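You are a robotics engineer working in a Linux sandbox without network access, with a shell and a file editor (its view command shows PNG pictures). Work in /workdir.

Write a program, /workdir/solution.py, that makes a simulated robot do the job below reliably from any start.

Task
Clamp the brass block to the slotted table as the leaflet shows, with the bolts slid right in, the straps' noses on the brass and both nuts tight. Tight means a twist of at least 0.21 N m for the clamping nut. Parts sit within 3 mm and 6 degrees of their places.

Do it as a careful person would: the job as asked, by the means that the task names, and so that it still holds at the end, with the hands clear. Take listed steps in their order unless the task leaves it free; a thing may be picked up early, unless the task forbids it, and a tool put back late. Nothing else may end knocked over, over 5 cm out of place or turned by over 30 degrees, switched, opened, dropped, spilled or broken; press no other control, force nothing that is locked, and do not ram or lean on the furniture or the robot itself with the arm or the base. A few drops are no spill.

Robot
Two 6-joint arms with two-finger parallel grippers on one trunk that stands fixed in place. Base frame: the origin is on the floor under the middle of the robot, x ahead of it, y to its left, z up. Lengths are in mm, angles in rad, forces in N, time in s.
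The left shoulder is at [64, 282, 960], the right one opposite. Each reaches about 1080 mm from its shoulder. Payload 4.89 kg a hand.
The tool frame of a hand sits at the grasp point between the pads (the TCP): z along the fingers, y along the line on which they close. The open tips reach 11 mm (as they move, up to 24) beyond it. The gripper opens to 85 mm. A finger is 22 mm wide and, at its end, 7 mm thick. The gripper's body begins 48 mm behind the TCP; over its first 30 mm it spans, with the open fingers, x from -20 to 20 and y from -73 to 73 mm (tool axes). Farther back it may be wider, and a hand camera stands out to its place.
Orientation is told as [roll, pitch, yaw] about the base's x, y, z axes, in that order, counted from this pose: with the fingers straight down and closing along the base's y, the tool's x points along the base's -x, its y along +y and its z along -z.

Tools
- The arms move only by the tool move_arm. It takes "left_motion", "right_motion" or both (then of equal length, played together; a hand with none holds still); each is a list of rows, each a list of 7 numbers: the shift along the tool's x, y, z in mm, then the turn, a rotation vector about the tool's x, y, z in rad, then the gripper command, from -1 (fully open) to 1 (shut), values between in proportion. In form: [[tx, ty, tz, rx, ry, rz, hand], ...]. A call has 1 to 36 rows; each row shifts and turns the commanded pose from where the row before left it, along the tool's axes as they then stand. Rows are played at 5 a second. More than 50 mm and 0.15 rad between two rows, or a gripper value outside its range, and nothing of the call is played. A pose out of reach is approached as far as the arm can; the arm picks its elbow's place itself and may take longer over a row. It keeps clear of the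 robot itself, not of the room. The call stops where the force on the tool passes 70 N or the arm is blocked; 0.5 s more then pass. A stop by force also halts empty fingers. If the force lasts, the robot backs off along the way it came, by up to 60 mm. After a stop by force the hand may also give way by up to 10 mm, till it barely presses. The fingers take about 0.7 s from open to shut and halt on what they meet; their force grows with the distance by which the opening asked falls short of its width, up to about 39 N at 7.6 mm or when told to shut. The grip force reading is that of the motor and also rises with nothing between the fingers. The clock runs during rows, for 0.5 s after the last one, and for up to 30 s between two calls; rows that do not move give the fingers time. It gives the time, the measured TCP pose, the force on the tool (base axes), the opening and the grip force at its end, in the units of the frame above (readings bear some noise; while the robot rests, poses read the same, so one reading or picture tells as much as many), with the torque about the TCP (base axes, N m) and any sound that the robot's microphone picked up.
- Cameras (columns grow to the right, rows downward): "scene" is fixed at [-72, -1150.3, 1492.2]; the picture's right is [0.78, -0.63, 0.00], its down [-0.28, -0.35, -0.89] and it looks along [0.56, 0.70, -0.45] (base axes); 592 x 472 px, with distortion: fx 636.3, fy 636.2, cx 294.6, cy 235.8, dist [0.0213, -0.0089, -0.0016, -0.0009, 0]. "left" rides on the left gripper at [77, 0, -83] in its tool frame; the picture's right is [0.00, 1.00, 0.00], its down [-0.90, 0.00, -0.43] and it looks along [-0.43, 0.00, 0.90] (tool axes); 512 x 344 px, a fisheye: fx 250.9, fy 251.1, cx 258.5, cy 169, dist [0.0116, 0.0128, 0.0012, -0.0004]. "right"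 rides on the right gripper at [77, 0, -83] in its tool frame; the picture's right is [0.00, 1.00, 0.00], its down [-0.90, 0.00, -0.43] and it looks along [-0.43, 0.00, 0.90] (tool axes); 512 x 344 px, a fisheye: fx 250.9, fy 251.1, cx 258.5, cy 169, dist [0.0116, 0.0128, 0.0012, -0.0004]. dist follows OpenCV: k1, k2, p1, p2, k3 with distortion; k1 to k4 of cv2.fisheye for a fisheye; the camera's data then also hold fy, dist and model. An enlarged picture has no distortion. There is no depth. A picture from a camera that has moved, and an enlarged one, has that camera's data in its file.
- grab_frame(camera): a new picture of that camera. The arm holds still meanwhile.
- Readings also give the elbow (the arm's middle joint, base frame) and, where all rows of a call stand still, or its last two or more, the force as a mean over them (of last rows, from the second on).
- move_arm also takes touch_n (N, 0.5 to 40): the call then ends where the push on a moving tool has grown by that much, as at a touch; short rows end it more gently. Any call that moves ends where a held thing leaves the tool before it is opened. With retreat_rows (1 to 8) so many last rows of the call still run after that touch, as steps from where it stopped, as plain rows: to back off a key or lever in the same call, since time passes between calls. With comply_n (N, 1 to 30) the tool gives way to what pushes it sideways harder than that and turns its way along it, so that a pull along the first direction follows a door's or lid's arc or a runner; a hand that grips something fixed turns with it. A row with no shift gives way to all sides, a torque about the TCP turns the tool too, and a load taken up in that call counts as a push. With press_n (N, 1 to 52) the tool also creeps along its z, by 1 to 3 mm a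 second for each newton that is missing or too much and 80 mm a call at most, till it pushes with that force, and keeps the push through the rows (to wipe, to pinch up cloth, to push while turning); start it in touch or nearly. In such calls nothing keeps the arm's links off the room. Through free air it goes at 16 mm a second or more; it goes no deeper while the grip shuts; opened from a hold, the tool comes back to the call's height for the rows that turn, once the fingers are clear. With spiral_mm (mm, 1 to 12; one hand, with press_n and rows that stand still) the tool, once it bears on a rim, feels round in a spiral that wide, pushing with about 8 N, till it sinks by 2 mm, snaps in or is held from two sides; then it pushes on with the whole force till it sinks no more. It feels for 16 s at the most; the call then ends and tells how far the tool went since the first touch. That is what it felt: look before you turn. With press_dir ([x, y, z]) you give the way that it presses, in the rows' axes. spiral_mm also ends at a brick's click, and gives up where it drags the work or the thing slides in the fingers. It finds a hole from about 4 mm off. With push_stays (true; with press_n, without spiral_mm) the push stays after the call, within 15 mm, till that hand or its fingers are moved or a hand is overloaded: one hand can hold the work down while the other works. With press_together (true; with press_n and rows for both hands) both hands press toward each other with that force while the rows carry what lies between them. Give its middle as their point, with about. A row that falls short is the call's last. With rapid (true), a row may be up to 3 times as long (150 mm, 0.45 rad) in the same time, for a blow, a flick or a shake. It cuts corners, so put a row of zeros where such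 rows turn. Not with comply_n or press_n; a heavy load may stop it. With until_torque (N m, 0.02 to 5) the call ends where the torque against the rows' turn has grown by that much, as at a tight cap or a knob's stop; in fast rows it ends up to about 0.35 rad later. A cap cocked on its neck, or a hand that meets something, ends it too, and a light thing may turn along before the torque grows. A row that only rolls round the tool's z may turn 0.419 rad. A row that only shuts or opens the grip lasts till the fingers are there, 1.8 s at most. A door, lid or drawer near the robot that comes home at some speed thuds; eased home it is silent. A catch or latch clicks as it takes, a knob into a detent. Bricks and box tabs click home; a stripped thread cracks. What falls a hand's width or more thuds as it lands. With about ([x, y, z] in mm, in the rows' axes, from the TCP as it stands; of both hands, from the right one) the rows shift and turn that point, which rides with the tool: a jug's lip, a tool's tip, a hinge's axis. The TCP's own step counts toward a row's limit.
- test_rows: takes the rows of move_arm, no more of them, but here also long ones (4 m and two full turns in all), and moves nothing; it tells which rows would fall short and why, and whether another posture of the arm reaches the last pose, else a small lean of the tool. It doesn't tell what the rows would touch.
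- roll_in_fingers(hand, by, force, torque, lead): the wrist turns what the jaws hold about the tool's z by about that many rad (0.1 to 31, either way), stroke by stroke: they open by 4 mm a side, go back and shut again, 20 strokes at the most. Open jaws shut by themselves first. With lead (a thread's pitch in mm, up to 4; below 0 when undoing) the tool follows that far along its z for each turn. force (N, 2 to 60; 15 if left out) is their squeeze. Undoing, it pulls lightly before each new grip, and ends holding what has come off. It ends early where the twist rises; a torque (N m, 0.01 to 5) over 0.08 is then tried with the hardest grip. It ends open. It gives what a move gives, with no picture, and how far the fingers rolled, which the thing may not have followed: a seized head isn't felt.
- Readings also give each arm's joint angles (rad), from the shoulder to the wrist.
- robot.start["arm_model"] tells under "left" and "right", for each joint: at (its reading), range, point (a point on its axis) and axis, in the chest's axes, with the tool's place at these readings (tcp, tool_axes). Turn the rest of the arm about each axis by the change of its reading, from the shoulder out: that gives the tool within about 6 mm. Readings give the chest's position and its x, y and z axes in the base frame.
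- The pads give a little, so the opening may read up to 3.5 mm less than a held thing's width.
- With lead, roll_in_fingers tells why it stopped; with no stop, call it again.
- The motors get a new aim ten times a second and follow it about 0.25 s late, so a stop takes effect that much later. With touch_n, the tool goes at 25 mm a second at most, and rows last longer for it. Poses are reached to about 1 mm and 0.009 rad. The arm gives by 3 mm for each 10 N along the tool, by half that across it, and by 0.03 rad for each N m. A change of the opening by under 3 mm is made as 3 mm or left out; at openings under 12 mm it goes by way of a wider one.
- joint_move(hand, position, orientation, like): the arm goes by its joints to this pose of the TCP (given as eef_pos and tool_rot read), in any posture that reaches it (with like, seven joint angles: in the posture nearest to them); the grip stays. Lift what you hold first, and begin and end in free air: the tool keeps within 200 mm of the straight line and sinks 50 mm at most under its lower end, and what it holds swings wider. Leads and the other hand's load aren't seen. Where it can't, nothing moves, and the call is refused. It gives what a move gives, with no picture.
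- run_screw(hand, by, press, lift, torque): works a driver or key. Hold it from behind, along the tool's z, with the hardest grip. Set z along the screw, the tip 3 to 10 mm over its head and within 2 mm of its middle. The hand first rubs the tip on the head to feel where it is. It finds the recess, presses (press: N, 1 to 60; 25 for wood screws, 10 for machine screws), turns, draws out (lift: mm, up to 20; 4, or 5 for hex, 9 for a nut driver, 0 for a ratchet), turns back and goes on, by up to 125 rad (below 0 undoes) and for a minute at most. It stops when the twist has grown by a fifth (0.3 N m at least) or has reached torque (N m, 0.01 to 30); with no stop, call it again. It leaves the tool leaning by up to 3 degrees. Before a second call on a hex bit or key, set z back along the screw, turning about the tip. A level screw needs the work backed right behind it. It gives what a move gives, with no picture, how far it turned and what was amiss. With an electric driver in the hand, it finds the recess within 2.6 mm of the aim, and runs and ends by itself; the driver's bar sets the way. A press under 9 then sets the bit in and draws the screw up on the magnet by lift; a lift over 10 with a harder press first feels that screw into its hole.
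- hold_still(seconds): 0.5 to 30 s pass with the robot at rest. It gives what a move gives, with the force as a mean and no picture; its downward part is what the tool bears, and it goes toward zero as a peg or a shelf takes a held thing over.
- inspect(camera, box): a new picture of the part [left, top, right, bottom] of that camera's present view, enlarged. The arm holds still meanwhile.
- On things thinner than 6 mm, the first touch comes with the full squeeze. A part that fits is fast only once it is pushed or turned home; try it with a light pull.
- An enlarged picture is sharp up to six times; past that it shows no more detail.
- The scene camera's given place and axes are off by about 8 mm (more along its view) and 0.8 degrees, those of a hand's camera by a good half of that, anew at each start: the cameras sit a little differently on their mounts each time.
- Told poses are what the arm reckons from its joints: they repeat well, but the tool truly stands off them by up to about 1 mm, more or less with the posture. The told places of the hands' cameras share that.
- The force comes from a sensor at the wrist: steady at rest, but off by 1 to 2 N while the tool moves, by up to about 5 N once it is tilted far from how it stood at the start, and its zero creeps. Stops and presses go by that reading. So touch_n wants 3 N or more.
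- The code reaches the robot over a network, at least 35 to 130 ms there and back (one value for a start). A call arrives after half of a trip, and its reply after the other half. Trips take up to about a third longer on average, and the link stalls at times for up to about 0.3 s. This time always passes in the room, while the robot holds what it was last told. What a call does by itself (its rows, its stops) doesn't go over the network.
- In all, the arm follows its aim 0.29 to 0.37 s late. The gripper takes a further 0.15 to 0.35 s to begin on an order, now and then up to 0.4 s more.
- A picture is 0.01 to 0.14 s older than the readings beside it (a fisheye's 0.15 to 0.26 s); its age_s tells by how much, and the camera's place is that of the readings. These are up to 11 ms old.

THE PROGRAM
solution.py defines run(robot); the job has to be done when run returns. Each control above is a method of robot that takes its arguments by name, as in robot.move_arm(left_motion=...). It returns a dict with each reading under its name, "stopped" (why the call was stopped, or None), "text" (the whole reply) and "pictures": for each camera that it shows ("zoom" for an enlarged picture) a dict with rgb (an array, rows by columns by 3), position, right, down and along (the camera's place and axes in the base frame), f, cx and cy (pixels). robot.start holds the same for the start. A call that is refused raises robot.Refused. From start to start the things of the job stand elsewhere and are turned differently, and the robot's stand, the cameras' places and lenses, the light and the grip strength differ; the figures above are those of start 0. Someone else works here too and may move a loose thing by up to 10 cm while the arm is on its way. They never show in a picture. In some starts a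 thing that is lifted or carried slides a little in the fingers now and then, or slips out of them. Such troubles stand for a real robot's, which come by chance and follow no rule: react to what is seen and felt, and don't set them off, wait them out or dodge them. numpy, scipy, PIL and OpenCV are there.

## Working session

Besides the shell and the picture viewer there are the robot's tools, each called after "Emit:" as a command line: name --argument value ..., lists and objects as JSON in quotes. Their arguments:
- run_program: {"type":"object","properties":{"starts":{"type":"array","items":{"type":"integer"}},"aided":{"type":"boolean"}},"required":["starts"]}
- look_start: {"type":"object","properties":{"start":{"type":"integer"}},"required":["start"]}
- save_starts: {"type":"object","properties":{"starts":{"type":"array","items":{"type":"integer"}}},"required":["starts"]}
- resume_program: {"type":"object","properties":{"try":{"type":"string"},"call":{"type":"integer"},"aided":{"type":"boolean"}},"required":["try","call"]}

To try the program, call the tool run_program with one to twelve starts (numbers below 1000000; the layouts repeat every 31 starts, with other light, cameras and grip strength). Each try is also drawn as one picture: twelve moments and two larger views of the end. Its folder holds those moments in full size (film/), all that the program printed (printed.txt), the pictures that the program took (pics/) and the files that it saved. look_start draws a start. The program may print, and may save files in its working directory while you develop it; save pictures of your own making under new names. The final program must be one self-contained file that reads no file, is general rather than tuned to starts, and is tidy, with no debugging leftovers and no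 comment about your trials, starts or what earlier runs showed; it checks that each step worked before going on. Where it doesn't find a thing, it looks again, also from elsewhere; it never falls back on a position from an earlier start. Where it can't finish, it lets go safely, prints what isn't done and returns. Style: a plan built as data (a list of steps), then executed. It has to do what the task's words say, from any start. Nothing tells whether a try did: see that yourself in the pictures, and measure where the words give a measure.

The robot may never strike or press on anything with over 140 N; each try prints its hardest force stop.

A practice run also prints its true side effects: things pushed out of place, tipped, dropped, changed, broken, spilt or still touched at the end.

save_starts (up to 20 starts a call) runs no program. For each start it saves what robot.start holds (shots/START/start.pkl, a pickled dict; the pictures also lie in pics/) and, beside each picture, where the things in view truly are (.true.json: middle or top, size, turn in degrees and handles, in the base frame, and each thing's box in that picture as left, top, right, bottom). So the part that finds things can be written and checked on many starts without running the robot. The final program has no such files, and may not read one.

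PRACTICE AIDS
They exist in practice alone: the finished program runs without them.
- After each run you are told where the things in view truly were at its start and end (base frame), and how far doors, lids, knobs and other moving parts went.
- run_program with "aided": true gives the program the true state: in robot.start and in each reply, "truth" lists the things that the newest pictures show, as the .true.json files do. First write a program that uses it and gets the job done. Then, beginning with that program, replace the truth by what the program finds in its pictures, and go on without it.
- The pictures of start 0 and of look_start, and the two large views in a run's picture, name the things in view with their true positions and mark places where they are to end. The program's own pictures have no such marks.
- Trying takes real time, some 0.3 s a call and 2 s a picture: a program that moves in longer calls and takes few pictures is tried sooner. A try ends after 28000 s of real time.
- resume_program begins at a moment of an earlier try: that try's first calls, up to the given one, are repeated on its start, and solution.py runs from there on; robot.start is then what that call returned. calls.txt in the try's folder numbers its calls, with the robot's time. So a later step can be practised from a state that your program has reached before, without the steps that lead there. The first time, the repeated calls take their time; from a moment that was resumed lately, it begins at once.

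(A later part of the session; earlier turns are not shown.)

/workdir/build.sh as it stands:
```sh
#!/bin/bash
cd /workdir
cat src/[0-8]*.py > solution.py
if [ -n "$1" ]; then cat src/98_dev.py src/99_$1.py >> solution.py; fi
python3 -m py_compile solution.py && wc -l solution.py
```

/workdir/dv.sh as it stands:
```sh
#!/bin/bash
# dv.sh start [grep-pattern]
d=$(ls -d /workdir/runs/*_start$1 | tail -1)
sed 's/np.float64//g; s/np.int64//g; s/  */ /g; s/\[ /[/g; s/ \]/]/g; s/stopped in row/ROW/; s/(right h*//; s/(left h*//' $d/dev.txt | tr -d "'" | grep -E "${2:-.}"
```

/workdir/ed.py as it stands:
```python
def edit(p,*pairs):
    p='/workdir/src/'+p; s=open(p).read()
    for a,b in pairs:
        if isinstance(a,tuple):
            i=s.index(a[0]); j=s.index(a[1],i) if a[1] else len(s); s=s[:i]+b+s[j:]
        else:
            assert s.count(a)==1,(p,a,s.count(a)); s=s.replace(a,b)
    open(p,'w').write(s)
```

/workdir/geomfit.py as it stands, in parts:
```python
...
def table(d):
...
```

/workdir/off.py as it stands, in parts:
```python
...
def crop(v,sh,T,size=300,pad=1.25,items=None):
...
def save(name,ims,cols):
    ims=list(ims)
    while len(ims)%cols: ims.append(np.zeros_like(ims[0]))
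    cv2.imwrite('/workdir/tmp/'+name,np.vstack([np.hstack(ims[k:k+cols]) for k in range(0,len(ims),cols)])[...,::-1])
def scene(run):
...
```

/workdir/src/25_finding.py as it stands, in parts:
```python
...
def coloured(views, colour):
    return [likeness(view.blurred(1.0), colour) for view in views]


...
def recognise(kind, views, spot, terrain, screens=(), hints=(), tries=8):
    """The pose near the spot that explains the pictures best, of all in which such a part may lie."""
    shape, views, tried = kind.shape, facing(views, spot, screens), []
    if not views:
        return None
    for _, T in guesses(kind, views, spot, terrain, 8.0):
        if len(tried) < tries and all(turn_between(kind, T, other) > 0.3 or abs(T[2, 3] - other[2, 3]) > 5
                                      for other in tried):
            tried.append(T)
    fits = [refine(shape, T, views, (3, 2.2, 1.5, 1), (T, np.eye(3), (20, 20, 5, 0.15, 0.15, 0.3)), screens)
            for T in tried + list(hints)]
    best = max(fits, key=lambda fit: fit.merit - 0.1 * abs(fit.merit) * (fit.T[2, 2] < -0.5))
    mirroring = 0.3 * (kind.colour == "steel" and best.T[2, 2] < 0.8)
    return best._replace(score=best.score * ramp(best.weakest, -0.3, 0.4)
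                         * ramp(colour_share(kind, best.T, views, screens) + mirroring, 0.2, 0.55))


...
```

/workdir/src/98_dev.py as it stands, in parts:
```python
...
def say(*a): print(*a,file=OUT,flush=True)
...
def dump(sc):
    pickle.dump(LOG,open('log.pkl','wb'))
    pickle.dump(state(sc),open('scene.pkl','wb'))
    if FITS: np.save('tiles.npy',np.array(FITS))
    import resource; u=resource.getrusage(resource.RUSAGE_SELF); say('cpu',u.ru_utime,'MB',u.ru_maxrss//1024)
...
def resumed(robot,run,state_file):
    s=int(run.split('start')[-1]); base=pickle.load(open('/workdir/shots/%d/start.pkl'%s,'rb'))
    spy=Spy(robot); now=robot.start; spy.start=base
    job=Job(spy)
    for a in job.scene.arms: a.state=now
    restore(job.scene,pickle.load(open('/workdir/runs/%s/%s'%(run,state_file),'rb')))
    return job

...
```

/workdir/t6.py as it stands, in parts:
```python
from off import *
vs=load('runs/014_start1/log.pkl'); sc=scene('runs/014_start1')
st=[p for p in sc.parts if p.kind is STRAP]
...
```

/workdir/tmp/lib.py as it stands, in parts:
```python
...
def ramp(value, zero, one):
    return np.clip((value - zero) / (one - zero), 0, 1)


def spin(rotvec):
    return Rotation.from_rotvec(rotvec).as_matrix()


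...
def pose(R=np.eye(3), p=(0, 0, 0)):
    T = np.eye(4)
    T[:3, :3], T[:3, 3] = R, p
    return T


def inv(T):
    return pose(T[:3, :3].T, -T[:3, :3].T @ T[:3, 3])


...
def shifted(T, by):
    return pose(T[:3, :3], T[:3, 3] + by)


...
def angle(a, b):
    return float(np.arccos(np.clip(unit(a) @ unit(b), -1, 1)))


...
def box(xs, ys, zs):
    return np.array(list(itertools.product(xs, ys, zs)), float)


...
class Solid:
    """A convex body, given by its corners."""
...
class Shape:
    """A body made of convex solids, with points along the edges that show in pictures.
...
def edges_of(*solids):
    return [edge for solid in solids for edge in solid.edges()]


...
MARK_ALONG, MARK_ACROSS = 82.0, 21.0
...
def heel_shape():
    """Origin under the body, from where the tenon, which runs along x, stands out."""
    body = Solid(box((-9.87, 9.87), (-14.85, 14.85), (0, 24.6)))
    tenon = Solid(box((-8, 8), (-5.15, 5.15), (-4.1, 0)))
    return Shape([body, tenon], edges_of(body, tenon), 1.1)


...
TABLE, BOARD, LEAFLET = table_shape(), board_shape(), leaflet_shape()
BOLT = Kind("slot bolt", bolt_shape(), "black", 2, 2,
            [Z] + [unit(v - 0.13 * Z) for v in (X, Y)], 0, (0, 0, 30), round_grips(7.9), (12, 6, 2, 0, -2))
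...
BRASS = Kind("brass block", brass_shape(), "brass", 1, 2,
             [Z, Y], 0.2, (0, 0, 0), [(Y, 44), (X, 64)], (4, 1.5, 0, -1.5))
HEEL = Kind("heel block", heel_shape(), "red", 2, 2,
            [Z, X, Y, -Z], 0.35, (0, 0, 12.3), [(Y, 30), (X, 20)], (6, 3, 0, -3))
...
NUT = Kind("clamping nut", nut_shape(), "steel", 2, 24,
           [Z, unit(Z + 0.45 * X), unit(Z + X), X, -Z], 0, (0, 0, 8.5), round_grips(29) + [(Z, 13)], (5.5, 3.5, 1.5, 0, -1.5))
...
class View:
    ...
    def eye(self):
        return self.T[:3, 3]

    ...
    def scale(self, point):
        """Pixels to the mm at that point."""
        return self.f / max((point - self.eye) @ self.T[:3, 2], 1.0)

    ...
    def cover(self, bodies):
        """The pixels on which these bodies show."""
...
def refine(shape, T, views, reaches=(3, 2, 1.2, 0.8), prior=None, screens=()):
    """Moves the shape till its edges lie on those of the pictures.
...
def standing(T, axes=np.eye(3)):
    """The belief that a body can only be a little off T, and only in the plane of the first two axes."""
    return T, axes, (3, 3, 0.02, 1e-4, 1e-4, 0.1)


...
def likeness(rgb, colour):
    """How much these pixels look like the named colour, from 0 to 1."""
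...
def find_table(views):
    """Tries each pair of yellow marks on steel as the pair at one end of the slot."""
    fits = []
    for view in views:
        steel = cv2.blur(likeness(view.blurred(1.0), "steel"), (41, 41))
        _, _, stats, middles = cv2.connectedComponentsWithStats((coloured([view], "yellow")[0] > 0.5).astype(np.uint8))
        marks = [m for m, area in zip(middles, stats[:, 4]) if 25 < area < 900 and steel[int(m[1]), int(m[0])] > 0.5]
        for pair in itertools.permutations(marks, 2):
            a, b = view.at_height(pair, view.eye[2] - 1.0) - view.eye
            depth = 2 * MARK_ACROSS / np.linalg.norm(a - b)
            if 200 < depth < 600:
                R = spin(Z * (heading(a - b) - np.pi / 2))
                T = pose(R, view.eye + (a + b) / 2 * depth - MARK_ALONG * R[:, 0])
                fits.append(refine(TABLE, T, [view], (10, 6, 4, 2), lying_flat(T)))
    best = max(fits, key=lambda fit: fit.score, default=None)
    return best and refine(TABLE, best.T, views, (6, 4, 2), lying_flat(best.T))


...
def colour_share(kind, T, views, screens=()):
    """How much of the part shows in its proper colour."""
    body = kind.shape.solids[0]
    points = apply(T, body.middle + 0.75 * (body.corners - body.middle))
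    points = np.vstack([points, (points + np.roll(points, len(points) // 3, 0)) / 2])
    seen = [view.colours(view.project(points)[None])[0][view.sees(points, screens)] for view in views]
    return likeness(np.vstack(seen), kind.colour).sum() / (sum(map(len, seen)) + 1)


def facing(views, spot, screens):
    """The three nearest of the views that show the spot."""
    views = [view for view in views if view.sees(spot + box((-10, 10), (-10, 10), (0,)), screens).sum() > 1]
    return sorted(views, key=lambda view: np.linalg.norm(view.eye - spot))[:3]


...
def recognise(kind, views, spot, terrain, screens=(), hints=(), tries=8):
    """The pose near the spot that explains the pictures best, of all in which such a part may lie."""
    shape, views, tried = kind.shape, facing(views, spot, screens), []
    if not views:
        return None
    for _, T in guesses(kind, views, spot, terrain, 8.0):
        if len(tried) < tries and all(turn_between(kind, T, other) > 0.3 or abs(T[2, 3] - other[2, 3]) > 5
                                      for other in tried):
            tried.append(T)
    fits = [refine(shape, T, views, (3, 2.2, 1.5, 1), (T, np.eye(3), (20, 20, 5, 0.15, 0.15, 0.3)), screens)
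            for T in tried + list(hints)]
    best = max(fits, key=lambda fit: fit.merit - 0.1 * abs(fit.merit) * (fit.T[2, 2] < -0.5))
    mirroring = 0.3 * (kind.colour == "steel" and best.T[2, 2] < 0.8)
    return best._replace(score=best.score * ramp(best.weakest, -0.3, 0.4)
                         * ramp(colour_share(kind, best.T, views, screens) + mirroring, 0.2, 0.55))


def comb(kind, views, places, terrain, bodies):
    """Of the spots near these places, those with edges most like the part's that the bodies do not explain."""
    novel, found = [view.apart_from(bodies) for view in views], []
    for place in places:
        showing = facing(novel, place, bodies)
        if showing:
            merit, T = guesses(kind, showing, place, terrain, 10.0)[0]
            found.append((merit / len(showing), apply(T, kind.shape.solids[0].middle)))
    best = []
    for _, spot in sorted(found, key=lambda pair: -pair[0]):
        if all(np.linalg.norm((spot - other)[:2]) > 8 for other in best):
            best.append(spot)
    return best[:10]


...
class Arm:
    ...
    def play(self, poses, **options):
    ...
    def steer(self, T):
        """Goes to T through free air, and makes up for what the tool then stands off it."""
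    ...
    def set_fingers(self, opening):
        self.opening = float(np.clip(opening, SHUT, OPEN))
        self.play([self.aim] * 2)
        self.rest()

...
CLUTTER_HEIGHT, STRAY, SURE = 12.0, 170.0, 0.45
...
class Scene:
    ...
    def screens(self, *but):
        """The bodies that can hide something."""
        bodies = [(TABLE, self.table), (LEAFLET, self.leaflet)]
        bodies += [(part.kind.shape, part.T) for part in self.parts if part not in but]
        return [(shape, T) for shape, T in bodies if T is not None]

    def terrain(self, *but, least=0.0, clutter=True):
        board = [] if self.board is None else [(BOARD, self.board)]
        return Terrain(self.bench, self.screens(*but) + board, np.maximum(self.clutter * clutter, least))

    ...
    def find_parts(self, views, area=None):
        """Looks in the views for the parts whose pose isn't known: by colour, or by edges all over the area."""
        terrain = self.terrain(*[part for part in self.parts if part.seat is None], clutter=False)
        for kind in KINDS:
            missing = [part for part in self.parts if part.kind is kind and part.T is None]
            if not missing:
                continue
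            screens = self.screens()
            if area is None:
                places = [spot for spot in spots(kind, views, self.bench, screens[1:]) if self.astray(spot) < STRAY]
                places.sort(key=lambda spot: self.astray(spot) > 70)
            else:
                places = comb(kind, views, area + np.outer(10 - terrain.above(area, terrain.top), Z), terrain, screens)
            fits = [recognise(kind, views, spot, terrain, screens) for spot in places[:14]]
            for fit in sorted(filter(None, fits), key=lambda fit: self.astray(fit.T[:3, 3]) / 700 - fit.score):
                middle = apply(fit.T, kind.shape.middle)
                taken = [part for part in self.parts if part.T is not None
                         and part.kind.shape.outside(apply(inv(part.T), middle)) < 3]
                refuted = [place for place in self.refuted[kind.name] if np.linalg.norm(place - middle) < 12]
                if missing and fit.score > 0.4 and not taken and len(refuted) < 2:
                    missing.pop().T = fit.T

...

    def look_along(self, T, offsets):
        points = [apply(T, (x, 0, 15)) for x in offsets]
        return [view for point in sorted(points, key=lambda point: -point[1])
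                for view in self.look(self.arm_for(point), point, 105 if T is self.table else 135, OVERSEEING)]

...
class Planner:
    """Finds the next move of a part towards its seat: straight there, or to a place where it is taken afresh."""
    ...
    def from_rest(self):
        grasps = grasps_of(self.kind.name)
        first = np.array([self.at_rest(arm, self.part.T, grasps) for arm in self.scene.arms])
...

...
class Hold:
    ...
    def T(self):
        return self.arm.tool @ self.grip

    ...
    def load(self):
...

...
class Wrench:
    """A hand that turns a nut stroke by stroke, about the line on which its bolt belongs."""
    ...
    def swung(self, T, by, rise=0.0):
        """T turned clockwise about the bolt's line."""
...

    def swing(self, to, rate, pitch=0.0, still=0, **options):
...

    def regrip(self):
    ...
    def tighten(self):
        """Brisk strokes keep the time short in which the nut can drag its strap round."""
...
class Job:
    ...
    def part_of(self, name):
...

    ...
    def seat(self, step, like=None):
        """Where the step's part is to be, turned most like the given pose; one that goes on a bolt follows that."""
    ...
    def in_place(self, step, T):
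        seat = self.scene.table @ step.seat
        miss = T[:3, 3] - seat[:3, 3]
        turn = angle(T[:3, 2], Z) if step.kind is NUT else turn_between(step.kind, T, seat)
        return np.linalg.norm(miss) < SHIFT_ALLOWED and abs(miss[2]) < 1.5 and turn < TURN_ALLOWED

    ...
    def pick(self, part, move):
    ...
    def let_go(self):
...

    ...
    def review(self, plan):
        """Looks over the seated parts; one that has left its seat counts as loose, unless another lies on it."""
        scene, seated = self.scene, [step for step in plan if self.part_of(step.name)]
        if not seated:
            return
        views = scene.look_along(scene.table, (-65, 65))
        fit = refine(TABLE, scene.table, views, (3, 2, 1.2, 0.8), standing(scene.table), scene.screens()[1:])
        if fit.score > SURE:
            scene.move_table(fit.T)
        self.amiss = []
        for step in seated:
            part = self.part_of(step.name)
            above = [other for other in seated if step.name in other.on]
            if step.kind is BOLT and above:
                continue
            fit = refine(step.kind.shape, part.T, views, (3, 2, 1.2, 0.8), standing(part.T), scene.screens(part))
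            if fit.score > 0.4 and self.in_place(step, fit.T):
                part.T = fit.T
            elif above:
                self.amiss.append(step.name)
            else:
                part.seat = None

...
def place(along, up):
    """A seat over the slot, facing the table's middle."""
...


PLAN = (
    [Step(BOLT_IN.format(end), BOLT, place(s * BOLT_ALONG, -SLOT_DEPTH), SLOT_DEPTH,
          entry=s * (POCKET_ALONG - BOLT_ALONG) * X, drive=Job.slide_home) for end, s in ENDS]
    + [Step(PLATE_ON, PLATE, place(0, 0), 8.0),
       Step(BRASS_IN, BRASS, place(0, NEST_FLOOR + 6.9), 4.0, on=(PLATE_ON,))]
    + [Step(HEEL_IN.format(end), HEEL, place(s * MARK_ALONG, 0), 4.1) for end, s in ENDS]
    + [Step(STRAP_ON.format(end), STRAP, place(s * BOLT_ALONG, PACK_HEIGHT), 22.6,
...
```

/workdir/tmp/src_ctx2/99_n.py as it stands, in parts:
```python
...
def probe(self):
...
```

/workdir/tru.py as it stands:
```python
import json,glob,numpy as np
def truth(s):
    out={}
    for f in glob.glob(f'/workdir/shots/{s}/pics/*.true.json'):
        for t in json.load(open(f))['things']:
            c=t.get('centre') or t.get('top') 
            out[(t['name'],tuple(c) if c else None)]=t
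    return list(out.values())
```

```bash
cd /workdir
./dv.sh 5 | awk '/second heel/{p=1} p' | grep -v -E "^ #|found" | head -16 | cut -c1-170; echo; ./dv.sh 6 | awk '/second heel/{p=1} p' | grep -v -E "^ #|found" | head -32 | cut -c1-170; for s in 3 4; do ./dv.sh $s 'borne|cpu' | tr '\n' ' '; done
```

```text
== stand the second heel block at its marks call 247 t 470.1
 resting v55 0.74/0.64 at [923.3 -3.73 794.42] moved [0.09 0.1 0.01] [-0. 0. 0.06]
 from_rest (6.7, left, stage, [760. -116. 793.] up 1.0, slant 45, 20, 34)
 pick v59 0.82/0.77 at [923.44 -4.11 794.42] moved [0.14 -0.39 0.] [0.1 0.04 -0.11]
 measure v60 0.57/0.50 at [760.81 -117.44 843.26] moved [0.05 0.29 -0.2] [0.05 0.03 -0.02]
 measure [9.19 0.21 23.08]
 from_hand (4.1, left, stage, [760. -116. 793.] up 1.0, slant 39, 20, 26)
 lower over 0.98
== stand the second heel block at its marks call 279 t 543.6
!! TROUBLE the heel block is not where it was call 292
== stand the second heel block at its marks call 292 t 573.4
!! TROUBLE the heel block is not where it was call 331
== stand the second heel block at its marks call 332 t 663.5
!! TROUBLE no heel block is to be seen call 431
== stand the second heel block at its marks call 431 t 930.1
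!! TROUBLE no heel block is to be seen call 530

== stand the second heel block at its marks call 262 t 493.3
 resting v56 0.64/0.59 at [919.17 145.2 795.44] moved [0.13 0.01 0.] [-0. 0. -0.06]
 from_rest (8.0, left, stage, [716. -38. 785.] up 1.0, slant 45, 20, 34)
 pick v60 0.66/0.51 at [919.37 145.23 795.65] moved [0.21 0.04 0.21] [-0.01 -0. 0.01]
 measure v61 0.74/0.20 at [716.19 -38.01 835.89] moved [0.27 -0.1 0.02] [-0.94 0.65 -0.07]
 measure [-3.36 0.28 26.84]
 lower over -0.86
== stand the second heel block at its marks call 295 t 558.7
 resting v62 0.65/0.33 at [714.69 -36.42 782.01] moved [-0.01 0.29 -0.02] [-0. -0. 0.09]
 from_rest (0.8, right, final, [842. -97. 807.] up 1.0, slant 0, 30, 44)
 pick v64 0.77/0.16 at [714.75 -36.17 782.01] moved [0.06 0.25 -0.] [-0. -0. 0.25]
 measure v65 0.51/0.14 at [841.67 -97.33 859.81] moved [0.02 0.04 -0.01] [0.14 -0.12 0.02]
 measure [4.91 0.74 20.27]
 from_hand None
!! TROUBLE the heel block has slid too far in the fingers call 314
 review v66 0.65/0.57 at [790.72 -159.73 806.57] moved [0.64 0.53 -0.01] [-0. 0. -0.12]
 review v66 0.44/0.25 at [757.75 -197.73 794.87] moved [-0.73 0.24 0.] [0. 0. 3.32]
 review v66 0.54/0.46 at [821.33 -121.02 794.87] moved [-0.23 -0.69 -0.] [0. -0. 5.33]
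 review v66 0.57/0.40 at [790.28 -159.73 806.57] moved [-0.38 -0.22 -0.] [-0. 0. -0.16]
 review v66 0.60/0.54 at [790.33 -159.63 824.17] moved [0.26 -0.21 -0.] [0. 0. -0.36]
 review v66 0.60/0.48 at [738.19 -222.73 806.57] moved [0.09 -0.26 -0.] [0. -0. -0.44]
== slide the second bolt in call 340 t 661.9
!! TROUBLE the slot bolt is not where it was call 352
== slide the second bolt in call 352 t 682.4
!! TROUBLE no slot bolt is to be seen call 457
== slide the second bolt in call 457 t 991.8
!! TROUBLE no slot bolt is to be seen call 562
== slide the second bolt in call 562 t 1321.2
!! TROUBLE no slot bolt is to be seen call 667
== slide the second bolt in call 667 t 1655.4
!! TROUBLE the slot bolt is not where it was call 752
== slide the second bolt in call 753 t 1907.5
 borne 0.29 grip 36  borne 0.30 grip 35 cpu 55.825766 MB 379  borne 0.32 grip 34  borne 0.26 grip 34 cpu 70.518017 MB 378 
```

```bash
cd /workdir; cat > vw.py <<'EOF'
"""vw.py run 'n n n' cols [size]: raw views"""
import sys,pickle,glob,numpy as np,cv2
d=sorted(glob.glob('/workdir/runs/'+sys.argv[1]))[-1]; L=pickle.load(open(d+'/log.pkl','rb')); size=int(sys.argv[4]) if len(sys.argv)>4 else 320
ims=[]
for n in map(int,sys.argv[2].split()):
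    im=L[n][1]; o=np.zeros((512,512,3),np.uint8); o[:im.shape[0],:im.shape[1]]=im[:512,:512]; o=cv2.resize(o,(size,size),interpolation=cv2.INTER_AREA); cv2.putText(o,str(n),(3,12),0,.45,(255,255,0)); ims.append(o)
cols=int(sys.argv[3])
while len(ims)%cols: ims.append(np.zeros_like(ims[0]))
cv2.imwrite('/workdir/tmp/v.png',np.vstack([np.hstack(ims[k:k+cols]) for k in range(0,len(ims),cols)])[...,::-1])
EOF
cat > tl.py <<'EOF'
"""tl.py run 'v v v' cols: fit tiles by view number"""
import sys,numpy as np,cv2,glob,re
d=sorted(glob.glob('/workdir/runs/'+sys.argv[1]))[-1]; t=np.load(d+'/tiles.npy')
vs=[int(m.group(1)) for m in re.finditer(r'^  (?:pick|measure|sight|resting|examine|review) v(\d+)',open(d+'/dev.txt').read(),re.M)]
want=[int(v) for v in sys.argv[2].split()]; cols=int(sys.argv[3]) if len(sys.argv)>3 else 4
ims=[t[i] for i,v in enumerate(vs) if v in want]
while len(ims)%cols: ims.append(np.zeros_like(ims[0]))
cv2.imwrite('/workdir/tmp/t.png',np.vstack([np.hstack(ims[k:k+cols]) for k in range(0,len(ims),cols)])[...,::-1]); print(len(t))
EOF
python3 vw.py '019_start5' '59 60 61 62 63 64' 3 300; python3 tl.py '019_start6' '56 60 61 62 64 65 66' 4
```

```text
43
```

View /workdir/tmp/v.png

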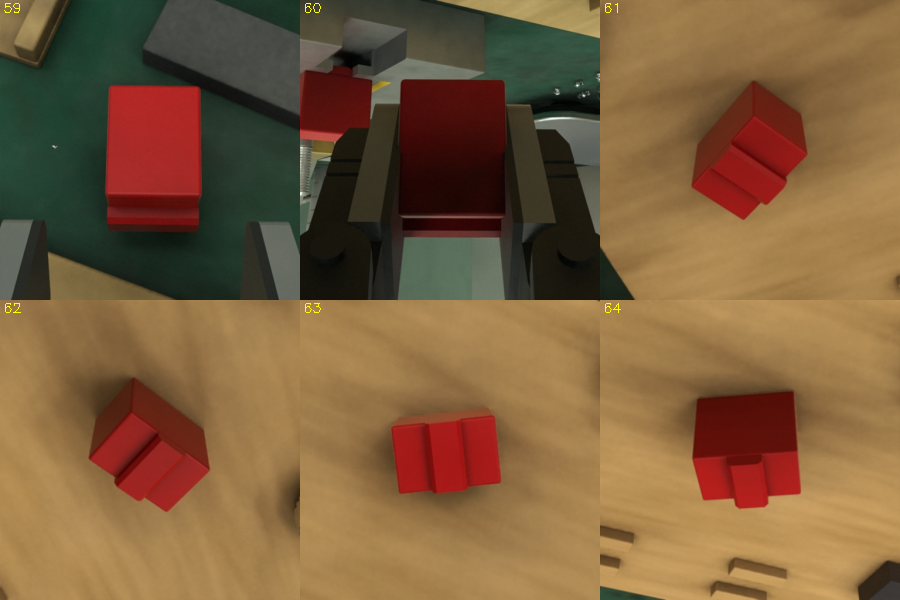

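View /workdir/tmp/t.png

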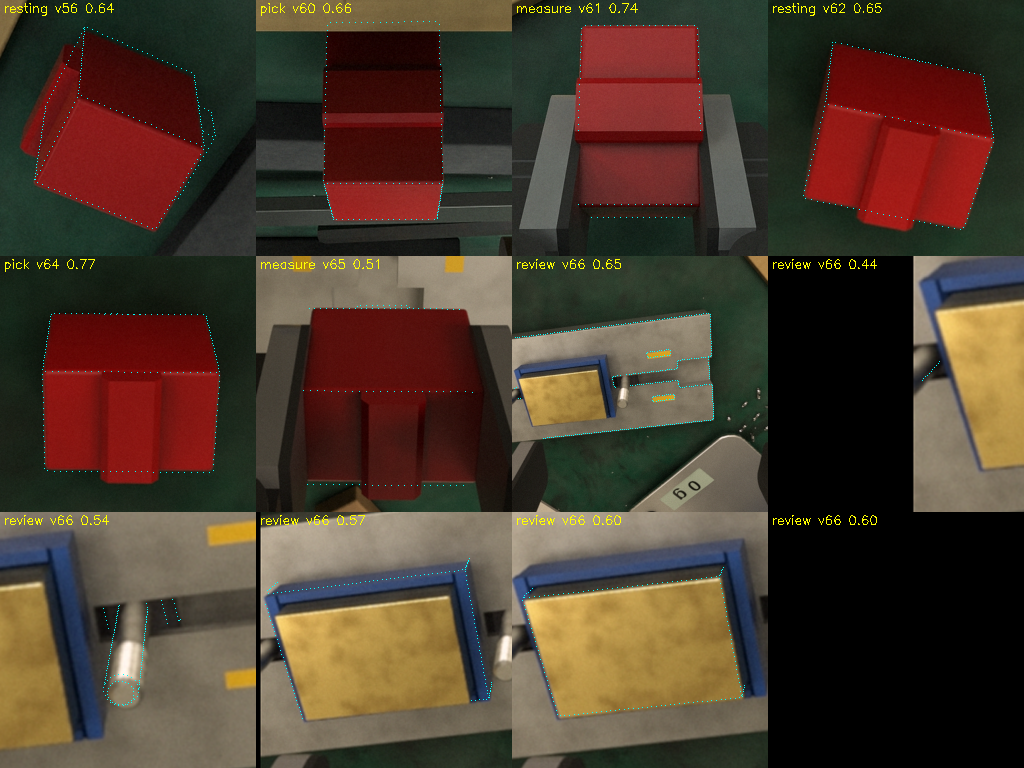

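```bash
cd /workdir; cat > t8.py <<'EOF'
from off import *
import lib
vs=load('runs/019_start5/log.pkl')[61:65]
def mk(a,b,h,c,cx):
    body = Solid(box((-9.87, 9.87), (-14.85, 14.85), (0, 24.6)))
    tenon = Solid(np.vstack([box((-a, a), (-b, b), (-h+c, 0)),box((-a+cx, a-cx), (-b+c, b-c), (-h,))]))
    return Shape([body, tenon], edges_of(body, tenon), 1.1)
sh=mk(9.87,5.15,4.1,1,0.01)
best=max((refine(sh,pose(spin(Z*a)@spin(X*np.pi),(761,-117,790+24.6)),vs,(4,3,2,1,.7)) for a in np.arange(0,3.14,.2)),key=lambda f:f.merit); print(best.score,best.T[:3,3])
p=[9.87,5.15,4.1,1,0.01]
for it in range(2):
  for k,vals in enumerate([(9.3,9.6,9.87,10.1),(4.9,5.05,5.2,5.35),(3.7,3.9,4.1,4.3),(.5,.8,1.1,1.4),(.01,.3,.7,1.1)]):
    r=[]
    for v in vals:
        q=list(p); q[k]=v; f=refine(mk(*q),best.T,vs,(1,.7)); r.append(f.merit)
    p[k]=vals[int(np.argmax(r))]; print(k,np.round(r),p)
sh=mk(*p); f=refine(sh,best.T,vs,(1,.7)); print(f.score)
save('t.png',[crop(v,sh,f.T,400,1.0) for v in (vs[0],vs[1],vs[3])],3)
EOF
python3 t8.py
```

```text
0.6393465123808463 [ 760.81 -116.98  813.59]
0 [282. 308. 322. 311.] [9.87, 5.15, 4.1, 1, 0.01]
1 [342. 335. 312. 277.] [9.87, 4.9, 4.1, 1, 0.01]
2 [359. 351. 342. 330.] [9.87, 4.9, 3.7, 1, 0.01]
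3 [304. 335. 365. 338.] [9.87, 4.9, 3.7, 1.1, 0.01]
4 [365. 354. 338. 325.] [9.87, 4.9, 3.7, 1.1, 0.01]
0 [324. 343. 365. 361.] [9.87, 4.9, 3.7, 1.1, 0.01]
1 [365. 357. 326. 292.] [9.87, 4.9, 3.7, 1.1, 0.01]
2 [365. 364. 353. 333.] [9.87, 4.9, 3.7, 1.1, 0.01]
3 [304. 335. 365. 338.] [9.87, 4.9, 3.7, 1.1, 0.01]
4 [365. 354. 338. 325.] [9.87, 4.9, 3.7, 1.1, 0.01]
0.678089348045704
```

View /workdir/tmp/t.png

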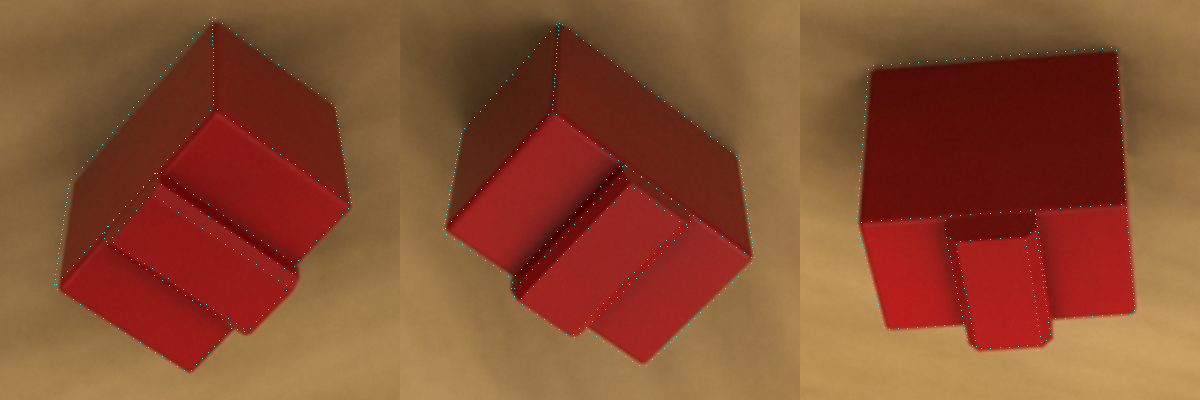

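```bash
cd /workdir; python3 - <<'EOF'
from ed import edit
edit('10_shapes.py',
('''    tenon = Solid(box((-8, 8), (-5.15, 5.15), (-4.1, 0)))
    return Shape([body, tenon], edges_of(body, tenon), 1.1)''','''    tenon = Solid(np.vstack([box((-9.87, 9.87), (-4.9, 4.9), (-2.65, 1)), box((-9.87, 9.87), (-3.8, 3.8), (-3.75,))]))
    edges = [edge for edge in edges_of(tenon) if min(edge[0][2], edge[1][2]) < 0]
    edges += [((-9.87, y, 0), (9.87, y, 0), -Z, np.sign(y) * Y) for y in (-4.9, 4.9)]
    return Shape([body, tenon], edges_of(body) + edges, 1.1)'''))
edit('25_finding.py',
(('    best = max(fits, key=lambda fit: fit.merit - 0.1','def comb('),'''    best = max(fits, key=lambda fit: fit.merit - 0.05 * abs(fit.merit) * (fit.T[2, 2] < -0.5))
    return best._replace(score=best.score * ramp(best.weakest, -0.3, 0.4))


'''),
('''    """How much of the part shows in its proper colour."""''','''    """How much of the part shows in its proper colour; allows for what upright steel mirrors."""'''),
('''    return likeness(np.vstack(seen), kind.colour).sum() / (sum(map(len, seen)) + 1)''','''    mirroring = 0.3 * (kind.colour == "steel" and T[2, 2] < 0.8)
    return likeness(np.vstack(seen), kind.colour).sum() / (sum(map(len, seen)) + 1) + mirroring'''))
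edit('40_scene.py',
('''            fits = [recognise(kind, views, spot, terrain, screens) for spot in places[:14]]
            for fit in sorted(filter(None, fits), key''','''            fits = []
            for spot in places[:14]:
                fit = recognise(kind, views, spot, terrain, screens)
                if fit:
                    share = colour_share(kind, fit.T, facing(views, spot, screens), screens)
                    fits.append(fit._replace(score=fit.score * ramp(share, 0.2, 0.55)))
            for fit in sorted(fits, key'''))
edit('60_job.py',
('turn = angle(T[:3, 2], Z) if step.kind is NUT else','turn = angle(T[:3, 2], Z) if step.kind in (NUT, BOLT) else') if False else
('turn = angle(T[:3, 2], Z) if step.kind is NUT else','turn = angle(T[:3, 2], Z) if step.drive else'),
('place(s * MARK_ALONG, 0), 4.1)','place(s * MARK_ALONG, 0), 3.8)'),
(('''        views = scene.look_along(scene.table, (-65, 65))''','        self.amiss = []'),'''        views = scene.look_along(scene.table, (-65, 65))
        for view in views:
            fit = refine(TABLE, scene.table, [view], (4, 2.5, 1.5, 0.8), standing(scene.table), scene.screens()[1:])
            if fit.score > SURE:
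                view.T = scene.table @ inv(fit.T) @ view.T
'''))
edit('40_scene.py',('''    def look_along(self, T, offsets):''','''    def look_along(self, T, offsets):'''))
EOF
cat > t8.py <<'EOF'
from off import *
import lib
def test(run,ns,spot):
    vs=load('runs/%s/log.pkl'%run); vs=[vs[n] for n in ns]; sc=scene('runs/'+run)
    for p in sc.parts:
        if p.kind is HEEL: p.T=None
    for k in (2,len(vs)):
        f=recognise(HEEL,vs[:k],np.array(spot,float),sc.terrain(),sc.screens())
        alt=[refine(HEEL.shape,f.T@pose(p=(0,0,12.3))@pose(spin(a))@pose(p=(0,0,-12.3)),vs[:k],(3,2,1)) for a in (X*np.pi,X*np.pi/2,-X*np.pi/2,Y*np.pi/2,-Y*np.pi/2)]
        print(run,k,'%.2f/%.2f %.0f'%f[1:],f.T[:3,2],['%.2f/%.2f %.0f'%a[1:] for a in alt[:2]],'%.0f'%max(a.merit for a in alt[2:]))
    return crop(vs[0],HEEL.shape,f.T,256,1.1)
save('t.png',[test('019_start5',(55,56,57,58),(910,-8,795)),test('019_start5',(61,62,63,64),(761,-117,802)),test('019_start6',(56,57,58,59),(905,145,795)),test('019_start6',(62,63),(715,-36,793))],4)
EOF
python3 t8.py
```

```text
019_start5 2 0.75/0.65 234 [0.94 0.33 0.  ] ['0.73/0.61 172', '0.23/0.10 -75'] -11
019_start5 4 0.76/0.67 329 [0.94 0.33 0.  ] ['0.75/0.66 307', '0.33/0.23 -20'] 107
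019_start5 2 0.68/0.54 209 [ 0. -0. -1.] ['0.61/0.12 117', '0.36/0.26 8'] -8
019_start5 4 0.69/0.58 287 [ 0. -0. -1.] ['0.63/0.12 212', '0.31/0.22 -34'] -41
019_start6 2 0.68/0.57 182 [1.   0.01 0.  ] ['0.65/0.55 140', '0.30/0.14 -27'] 32
019_start6 4 0.72/0.65 314 [1.   0.01 0.01] ['0.65/0.59 269', '0.32/0.21 -32'] 93
019_start6 2 0.64/0.42 169 [ 0.   -0.01 -1.  ] ['0.64/0.32 120', '0.35/0.26 3'] -3
019_start6 2 0.64/0.42 169 [ 0.   -0.01 -1.  ] ['0.64/0.32 120', '0.35/0.26 3'] -3
```

View /workdir/tmp/t.png

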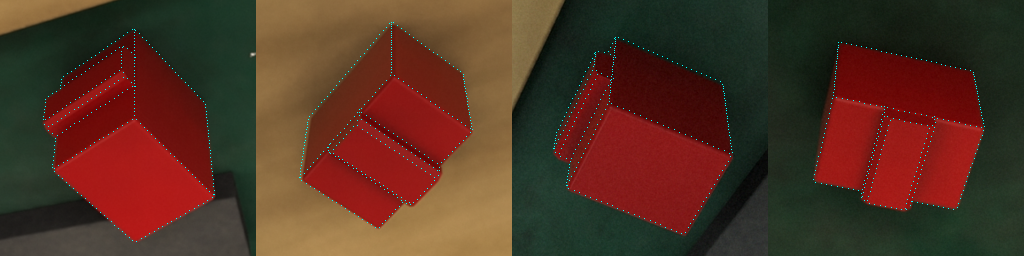

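```bash
cd /workdir; python3 - <<'EOF'
from ed import edit
edit('25_finding.py',
(('    fits = [refine(shape, T, views, (3, 2.2','    return best._replace'),'''
    def fitted(T):
        fit = refine(shape, T, views, (3, 2.2, 1.5, 1), (T, np.eye(3), (20, 20, 5, 0.15, 0.15, 0.3)), screens)
        merit = fit.merit - 0.05 * abs(fit.merit) * (fit.T[2, 2] < -0.5)
        for view, field in vivid:
            merit += 0.7 * field[view.cover([(shape, fit.T)])].sum() / view.scale(spot) ** 2
        return fit._replace(merit=merit)

    vivid = [(view, coloured([view], "red")[0] - 0.5) for view in views if kind.colour == "red"]
    best = max(map(fitted, tried + list(hints)), key=lambda fit: fit.merit)
    middle = pose(p=shape.solids[0].middle)
    flipped = [best.T @ middle @ pose(spin(axis * np.pi)) @ inv(middle) for axis in (X, Y, Z)[:1 if kind.alike > 1 else 3]]
    best = max([best] + [fitted(T) for T in flipped if kind not in (BOLT, BRASS)], key=lambda fit: fit.merit)
'''))
EOF
python3 t8.py | cut -c1-60; cat > src/99_t.py <<'EOF'
RUN='014_start1'
def run(robot):
    job=resumed(robot,RUN,'scene.pkl'); sc=job.scene
    try:
      for step,n in zip(PLAN[8:],(7,12)):
        arm=sc.arms[0]; nut=job.part_of(step.name); nut.seat=None
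        move=Planner(sc,nut,step,job.seat(step)).from_rest(); nT=nut.T
        job.pick(nut,move)
        w=Wrench(sc,job.hold,sc.table@step.seat)
        w.tighten(); out=[]
        for k in range(n):
            w.swing(w.angle-.025,.1,still=2); out.append('%d%s'%(round((arm.twist-w.idle)*100),'^' if arm.gap>29.6 else ''))
        say('>>',' '.join(out))
        job.let_go(); nut.seat=step.name
    except Exception: traceback.print_exc(file=OUT); OUT.flush()
    finally: dump(sc)
EOF
./build.sh t
```

```text
019_start5 2 0.75/0.65 831 [0.94 0.33 0.  ] ['0.73/0.61 172'
019_start5 4 0.76/0.67 1196 [0.94 0.33 0.  ] ['0.75/0.66 307
019_start5 2 0.68/0.54 315 [ 0. -0. -1.] ['0.61/0.12 117', '
019_start5 4 0.69/0.58 584 [ 0. -0. -1.] ['0.63/0.12 212', '
019_start6 2 0.68/0.57 773 [1.   0.01 0.  ] ['0.65/0.55 140'
019_start6 4 0.72/0.65 1176 [1.   0.01 0.01] ['0.65/0.59 269
019_start6 2 0.64/0.42 728 [ 0.   -0.01 -1.  ] ['0.64/0.32 1
019_start6 2 0.64/0.42 728 [ 0.   -0.01 -1.  ] ['0.64/0.32 1
2006 solution.py
```

Emit:
resume_program --try "014_start1" --call 739

```text
start 1: the program ran to its end; ended at 1547 s after 131 calls; force stops 0; side effects: none; picture: runs/020_start1/film.png
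truly, at the start (base frame, mm): slotted table middle [830.0, -209.0, 797.0], turned 60.0 degrees; nest plate middle [917.0, 291.0, 796.0], turned 17.0 degrees; brass block middle [760.0, 257.0, 796.0], turned -61.0 degrees; slot bolt middle [836.0, 76.0, 818.0], turned -88.0 degrees; heel block middle [916.0, 122.0, 803.0], turned 118.0 degrees; strap clamp middle [798.0, 163.0, 794.0], turned 92.0 degrees; slot bolt middle [839.0, 10.0, 818.0], turned -88.0 degrees; heel block middle [877.0, -45.0, 796.0], turned 5.0 degrees; strap clamp middle [868.0, 156.0, 794.0], turned -88.0 degrees; clamping nut middle [739.0, 68.0, 792.0], turned 43.0 degrees; clamping nut middle [761.0, -33.0, 795.0], turned -21.0 degrees; large screwdriver middle [844.0, 592.0, 792.0], turned -112.0 degrees; clamp set board middle [834.0, 138.0, 787.0], turned -88.0 degrees; t-handle key middle [895.0, 534.0, 784.0], turned -35.0 degrees; small screwdriver middle [839.0, 656.0, 786.0], turned -128.0 degrees; tailstock handwheel middle [826.0, 712.0, 883.0], turned to -0.0 degrees (shut 0.0, open 360.0)
truly, at the end (base frame, mm): slotted table middle [830.0, -209.0, 797.0], turned 60.0 degrees; nest plate middle [830.0, -209.0, 813.0], turned 60.0 degrees; brass block middle [830.0, -210.0, 824.0], turned 60.0 degrees; slot bolt middle [856.0, -165.0, 824.0], turned -126.0 degrees; heel block middle [871.0, -138.0, 817.0], turned -120.0 degrees; strap clamp middle [857.0, -162.0, 836.0], turned 60.0 degrees; slot bolt middle [804.0, -253.0, 824.0], turned -126.0 degrees; heel block middle [788.0, -280.0, 817.0], turned 59.0 degrees; strap clamp middle [803.0, -257.0, 836.0], turned -120.0 degrees; clamping nut middle [856.0, -165.0, 847.0], turned -81.0 degrees; clamping nut middle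 [804.0, -253.0, 847.0], turned -167.0 degrees; digital scale tare button middle [1009.0, -280.0, 799.0], slid to -0.0 (shut 0.0, open 2.0); hand file middle [1038.0, 35.0, 791.0], turned 94.0 degrees; digital scale middle [1095.0, -225.0, 789.0], turned -90.0 degrees; aluminium blank middle [1095.0, -75.0, 786.0], turned -76.0 degrees; steel gear middle [1030.0, -365.0, 789.0], turned -90.0 degrees
truly, parts that move: tailstock handwheel turns from 0 (shut) to 360 (open) degrees: -0 at the start, -0 to -0 on the way, -0 at the end; digital scale tare button slides from 0 (shut) to 2 (open) mm: -0 at the start, -0 to -0 on the way, -0 at the end
```

```bash
cd /workdir; ./dv.sh 1 '>>|Error|swing|borne' | cut -c1-80 | grep -v "swing.*-0.0[0-9] .*-0\." | awk '/still/{printf "%s:%s ",$4,$5; next} {print}'
```

```text
 swing {until_torque: 0.12} STOP 0.02 -0.19 [-0.1 -1.2 0.6] grip 25.8 29.1
 swing {until_torque: 0.33} STOP 0.51 -0.29 [0.5 -0.9 0.] grip 25.8 29.1
0.04:0.22 0.09:0.24 0.14:0.26 0.18:0.22 0.23:0.2 0.27:0.12 0.32:0.17 0.36:0.16 0.41:0.12 0.45:0.1 0.50:0.06 0.54:0.04 0.59:0.17 0.63:0.23  borne 0.25 grip 26
 swing {until_torque: 0.12} STOP 0.08 -0.21 [0.3 -1.5 0.3] grip 25.7 28.8
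 swing {until_torque: 0.33} STOP 0.15 -0.01 [0.3 -1.1 1.] grip 25.2 29.7
0.05:0.08 0.09:0.18 0.14:0.25  borne 0.26 grip 26
0.09:-0.11 0.06:-0.14 0.03:-0.15 0.01:-0.18 >> -5 -10 -13 -14 -17 -17 -19
 swing {until_torque: 0.12} STOP 0.14 -0.29 [0.4 -0.7 0.2] grip 25.9 29.1
 swing {until_torque: 0.33} STOP 0.36 -0.1 [0.1 -0.2 0.5] grip 25.8 29.1
0.05:0.2 0.09:0.16 0.14:0.12 0.18:0.12 0.23:0.07 0.27:0.02 0.32:0.12 0.36:0.21 0.41:0.27  borne 0.27 grip 26
0.36:-0.13 0.33:-0.12 0.31:-0.18 0.28:-0.22 0.26:-0.19 0.23:-0.19 0.21:-0.2 0.18:-0.22 0.16:-0.15 0.13:-0.17 0.11:-0.16 >> -7 -13 -12 -18 -22 -19 -19 -20 -22 -15 -17 -16
```

```bash
cd /workdir
cat > src/99_t.py <<'EOF'
RUN='014_start1'
def run(robot):
    job=resumed(robot,RUN,'scene.pkl'); sc=job.scene
    try:
      for step in PLAN[8:9]:
        arm=sc.arms[0]; nut=job.part_of(step.name); nut.seat=None
        move=Planner(sc,nut,step,job.seat(step)).from_rest(); nT=nut.T
        job.pick(nut,move)
        w=Wrench(sc,job.hold,sc.table@step.seat); inward=w.seat[:3,0]; across=w.seat[:3,1]
        def tell(tag):
            tr=robot.grab_frame(camera='right')['truth']; tr=tr['things'] if isinstance(tr,dict) else tr; out=[]
            for t in tr:
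                c=t.get('centre') or t.get('top')
                if t['name'] in('slot bolt','strap clamp','clamping nut') and np.linalg.norm(np.array(c[:2])-w.seat[:2,3])<12:
                    key=[k for k in t if 'turn' in k or 'yaw' in k][0]; out.append('%s %.1f'%(t['name'][:4],(t[key]-60+90)%180-90))
            say('>>',tag,sorted(out),arm.force,'%.2f'%(arm.twist-w.idle))
        def shift(v): arm.play([arm.aim,shifted(arm.aim,v)]+[shifted(arm.aim,v)]*2)
        tell('start')
        for name,v in (('none',0*Z),('up3',3*Z),('in1',1.0*inward),('in2',2*inward),('across1.5',1.5*across),('up2in1',2*Z+inward)):
            arm.set_fingers(37); w.swing(w.last,.4); arm.steer(w.swung(w.upright,w.angle)); arm.set_fingers(0)
            w.swing(w.angle-2.2,.3,still=2); tell(name+' undone')
            w.regrip(); arm.steer(w.swung(w.upright,w.angle))
            w.swing(w.angle+.1,.1,still=2); tell('  fwd')
            axis=w.seat.copy(); shift(v); w.seat=shifted(axis,v*(1,1,0)); F=arm.force
            w.swing(w.last,.3,still=2); w.seat=axis; tell('  tight F=%s'%F)
        job.let_go(); nut.seat=step.name
    except Exception: traceback.print_exc(file=OUT); OUT.flush()
    finally: dump(sc)
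EOF
./build.sh t
```

```text
2018 solution.py
```

Emit:
resume_program --try "014_start1" --call 739 --aided true

```text
start 1: the program ran to its end; ended at 1593 s after 168 calls; force stops 0; side effects: none; picture: runs/021_start1/film.png
truly, at the start (base frame, mm): slotted table middle [830.0, -209.0, 797.0], turned 60.0 degrees; nest plate middle [917.0, 291.0, 796.0], turned 17.0 degrees; brass block middle [760.0, 257.0, 796.0], turned -61.0 degrees; slot bolt middle [836.0, 76.0, 818.0], turned -88.0 degrees; heel block middle [916.0, 122.0, 803.0], turned 118.0 degrees; strap clamp middle [798.0, 163.0, 794.0], turned 92.0 degrees; slot bolt middle [839.0, 10.0, 818.0], turned -88.0 degrees; heel block middle [877.0, -45.0, 796.0], turned 5.0 degrees; strap clamp middle [868.0, 156.0, 794.0], turned -88.0 degrees; clamping nut middle [739.0, 68.0, 792.0], turned 43.0 degrees; clamping nut middle [761.0, -33.0, 795.0], turned -21.0 degrees; large screwdriver middle [844.0, 592.0, 792.0], turned -112.0 degrees; clamp set board middle [834.0, 138.0, 787.0], turned -88.0 degrees; t-handle key middle [895.0, 534.0, 784.0], turned -35.0 degrees; small screwdriver middle [839.0, 656.0, 786.0], turned -128.0 degrees; tailstock handwheel middle [826.0, 712.0, 883.0], turned to -0.0 degrees (shut 0.0, open 360.0)
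truly, at the end (base frame, mm): slotted table middle [830.0, -209.0, 797.0], turned 60.0 degrees; nest plate middle [830.0, -209.0, 813.0], turned 60.0 degrees; brass block middle [830.0, -210.0, 824.0], turned 60.0 degrees; slot bolt middle [856.0, -165.0, 824.0], turned -127.0 degrees; heel block middle [872.0, -139.0, 817.0], turned -121.0 degrees; strap clamp middle [858.0, -162.0, 836.0], turned 59.0 degrees; slot bolt middle [804.0, -253.0, 824.0], turned -125.0 degrees; heel block middle [788.0, -280.0, 817.0], turned 59.0 degrees; strap clamp middle [803.0, -256.0, 836.0], turned -121.0 degrees; clamping nut middle [856.0, -165.0, 847.0], turned -78.0 degrees; clamping nut middle [804.0, -253.0, 847.0], turned -167.0 degrees; digital scale tare button middle [1009.0, -280.0, 799.0], slid to -0.0 (shut 0.0, open 2.0); drill chip middle [985.0, -138.0, 782.0], turned -48.0 degrees; drill chip middle [984.0, -117.0, 782.0], turned -82.0 degrees; drill chip middle [1004.0, -135.0, 782.0], turned -78.0 degrees; drill chip middle [984.0, -99.0, 782.0], turned -39.0 degrees
truly, parts that move: tailstock handwheel turns from 0 (shut) to 360 (open) degrees: -0 at the start, -0 to -0 on the way, -0 at the end; digital scale tare button slides from 0 (shut) to 2 (open) mm: -0 at the start, -0 to -0 on the way, -0 at the end
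```

```bash
cd /workdir; ./dv.sh 1 '>>|Error|line' | cut -c1-150
```

```text
>> start [clam -30.0, slot -7.0, stra 0.0] [-0.1 -1. -0.3] 0.01
>> none undone [clam 87.0, slot -6.0, stra 0.0] [-2.4 -2.9 0.5] -0.02
>> fwd [clam 82.0, slot -6.0, stra 0.0] [4.3 -2.1 3.4] 0.03
>> tight F=[4.2 -2.1 3.3] [clam -49.0, slot -6.0, stra -1.0] [2.3 -2.9 2.4] 0.09
>> up3 undone [clam 55.0, slot -6.0, stra 0.0] [-4.8 -2. 2.6] -0.04
>> fwd [clam 49.0, slot -6.0, stra 0.0] [1.9 -2.7 0.] 0.05
>> tight F=[3.2 -2.4 -5.7] [clam -48.0, slot -6.0, stra -1.0] [2.1 -2.5 -0.7] 0.09
>> in1 undone [clam 55.0, slot -6.0, stra 0.0] [-1.6 -2.8 0.9] -0.03
>> fwd [clam 50.0, slot -6.0, stra -1.0] [-2.2 -3.2 3.] 0.04
>> tight F=[-0.5 -4.4 3.] [clam -48.0, slot -6.0, stra -1.0] [3.1 -4.6 0.3] 0.12
>> in2 undone [clam 55.0, slot -6.0, stra 0.0] [-4.3 -1.9 2.4] -0.03
>> fwd [clam 50.0, slot -6.0, stra -1.0] [1.5 -3.5 2.7] 0.05
>> tight F=[-1.6 -6.7 3.2] [clam -47.0, slot -6.0, stra -1.0] [2.7 -3.9 0.8] 0.10
>> across1.5 undone [clam 55.0, slot -5.0, stra 0.0] [-6.1 0.5 1.] -0.04
>> fwd [clam 50.0, slot -5.0, stra 0.0] [-3.5 -2.2 4.6] 0.06
>> tight F=[2.2 -3.3 3.8] [clam -50.0, slot -6.0, stra -1.0] [1.7 -5.4 1.] 0.12
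>> up2in1 undone [clam 56.0, slot -5.0, stra 0.0] [-2.6 0.8 0.2] -0.05
>> fwd [clam 50.0, slot -5.0, stra 0.0] [-4. -5.3 4.6] 0.05
>> tight F=[-3.1 -5.5 1.3] [clam -47.0, slot -5.0, stra -1.0] [1.4 -3.3 0.7] 0.10
```

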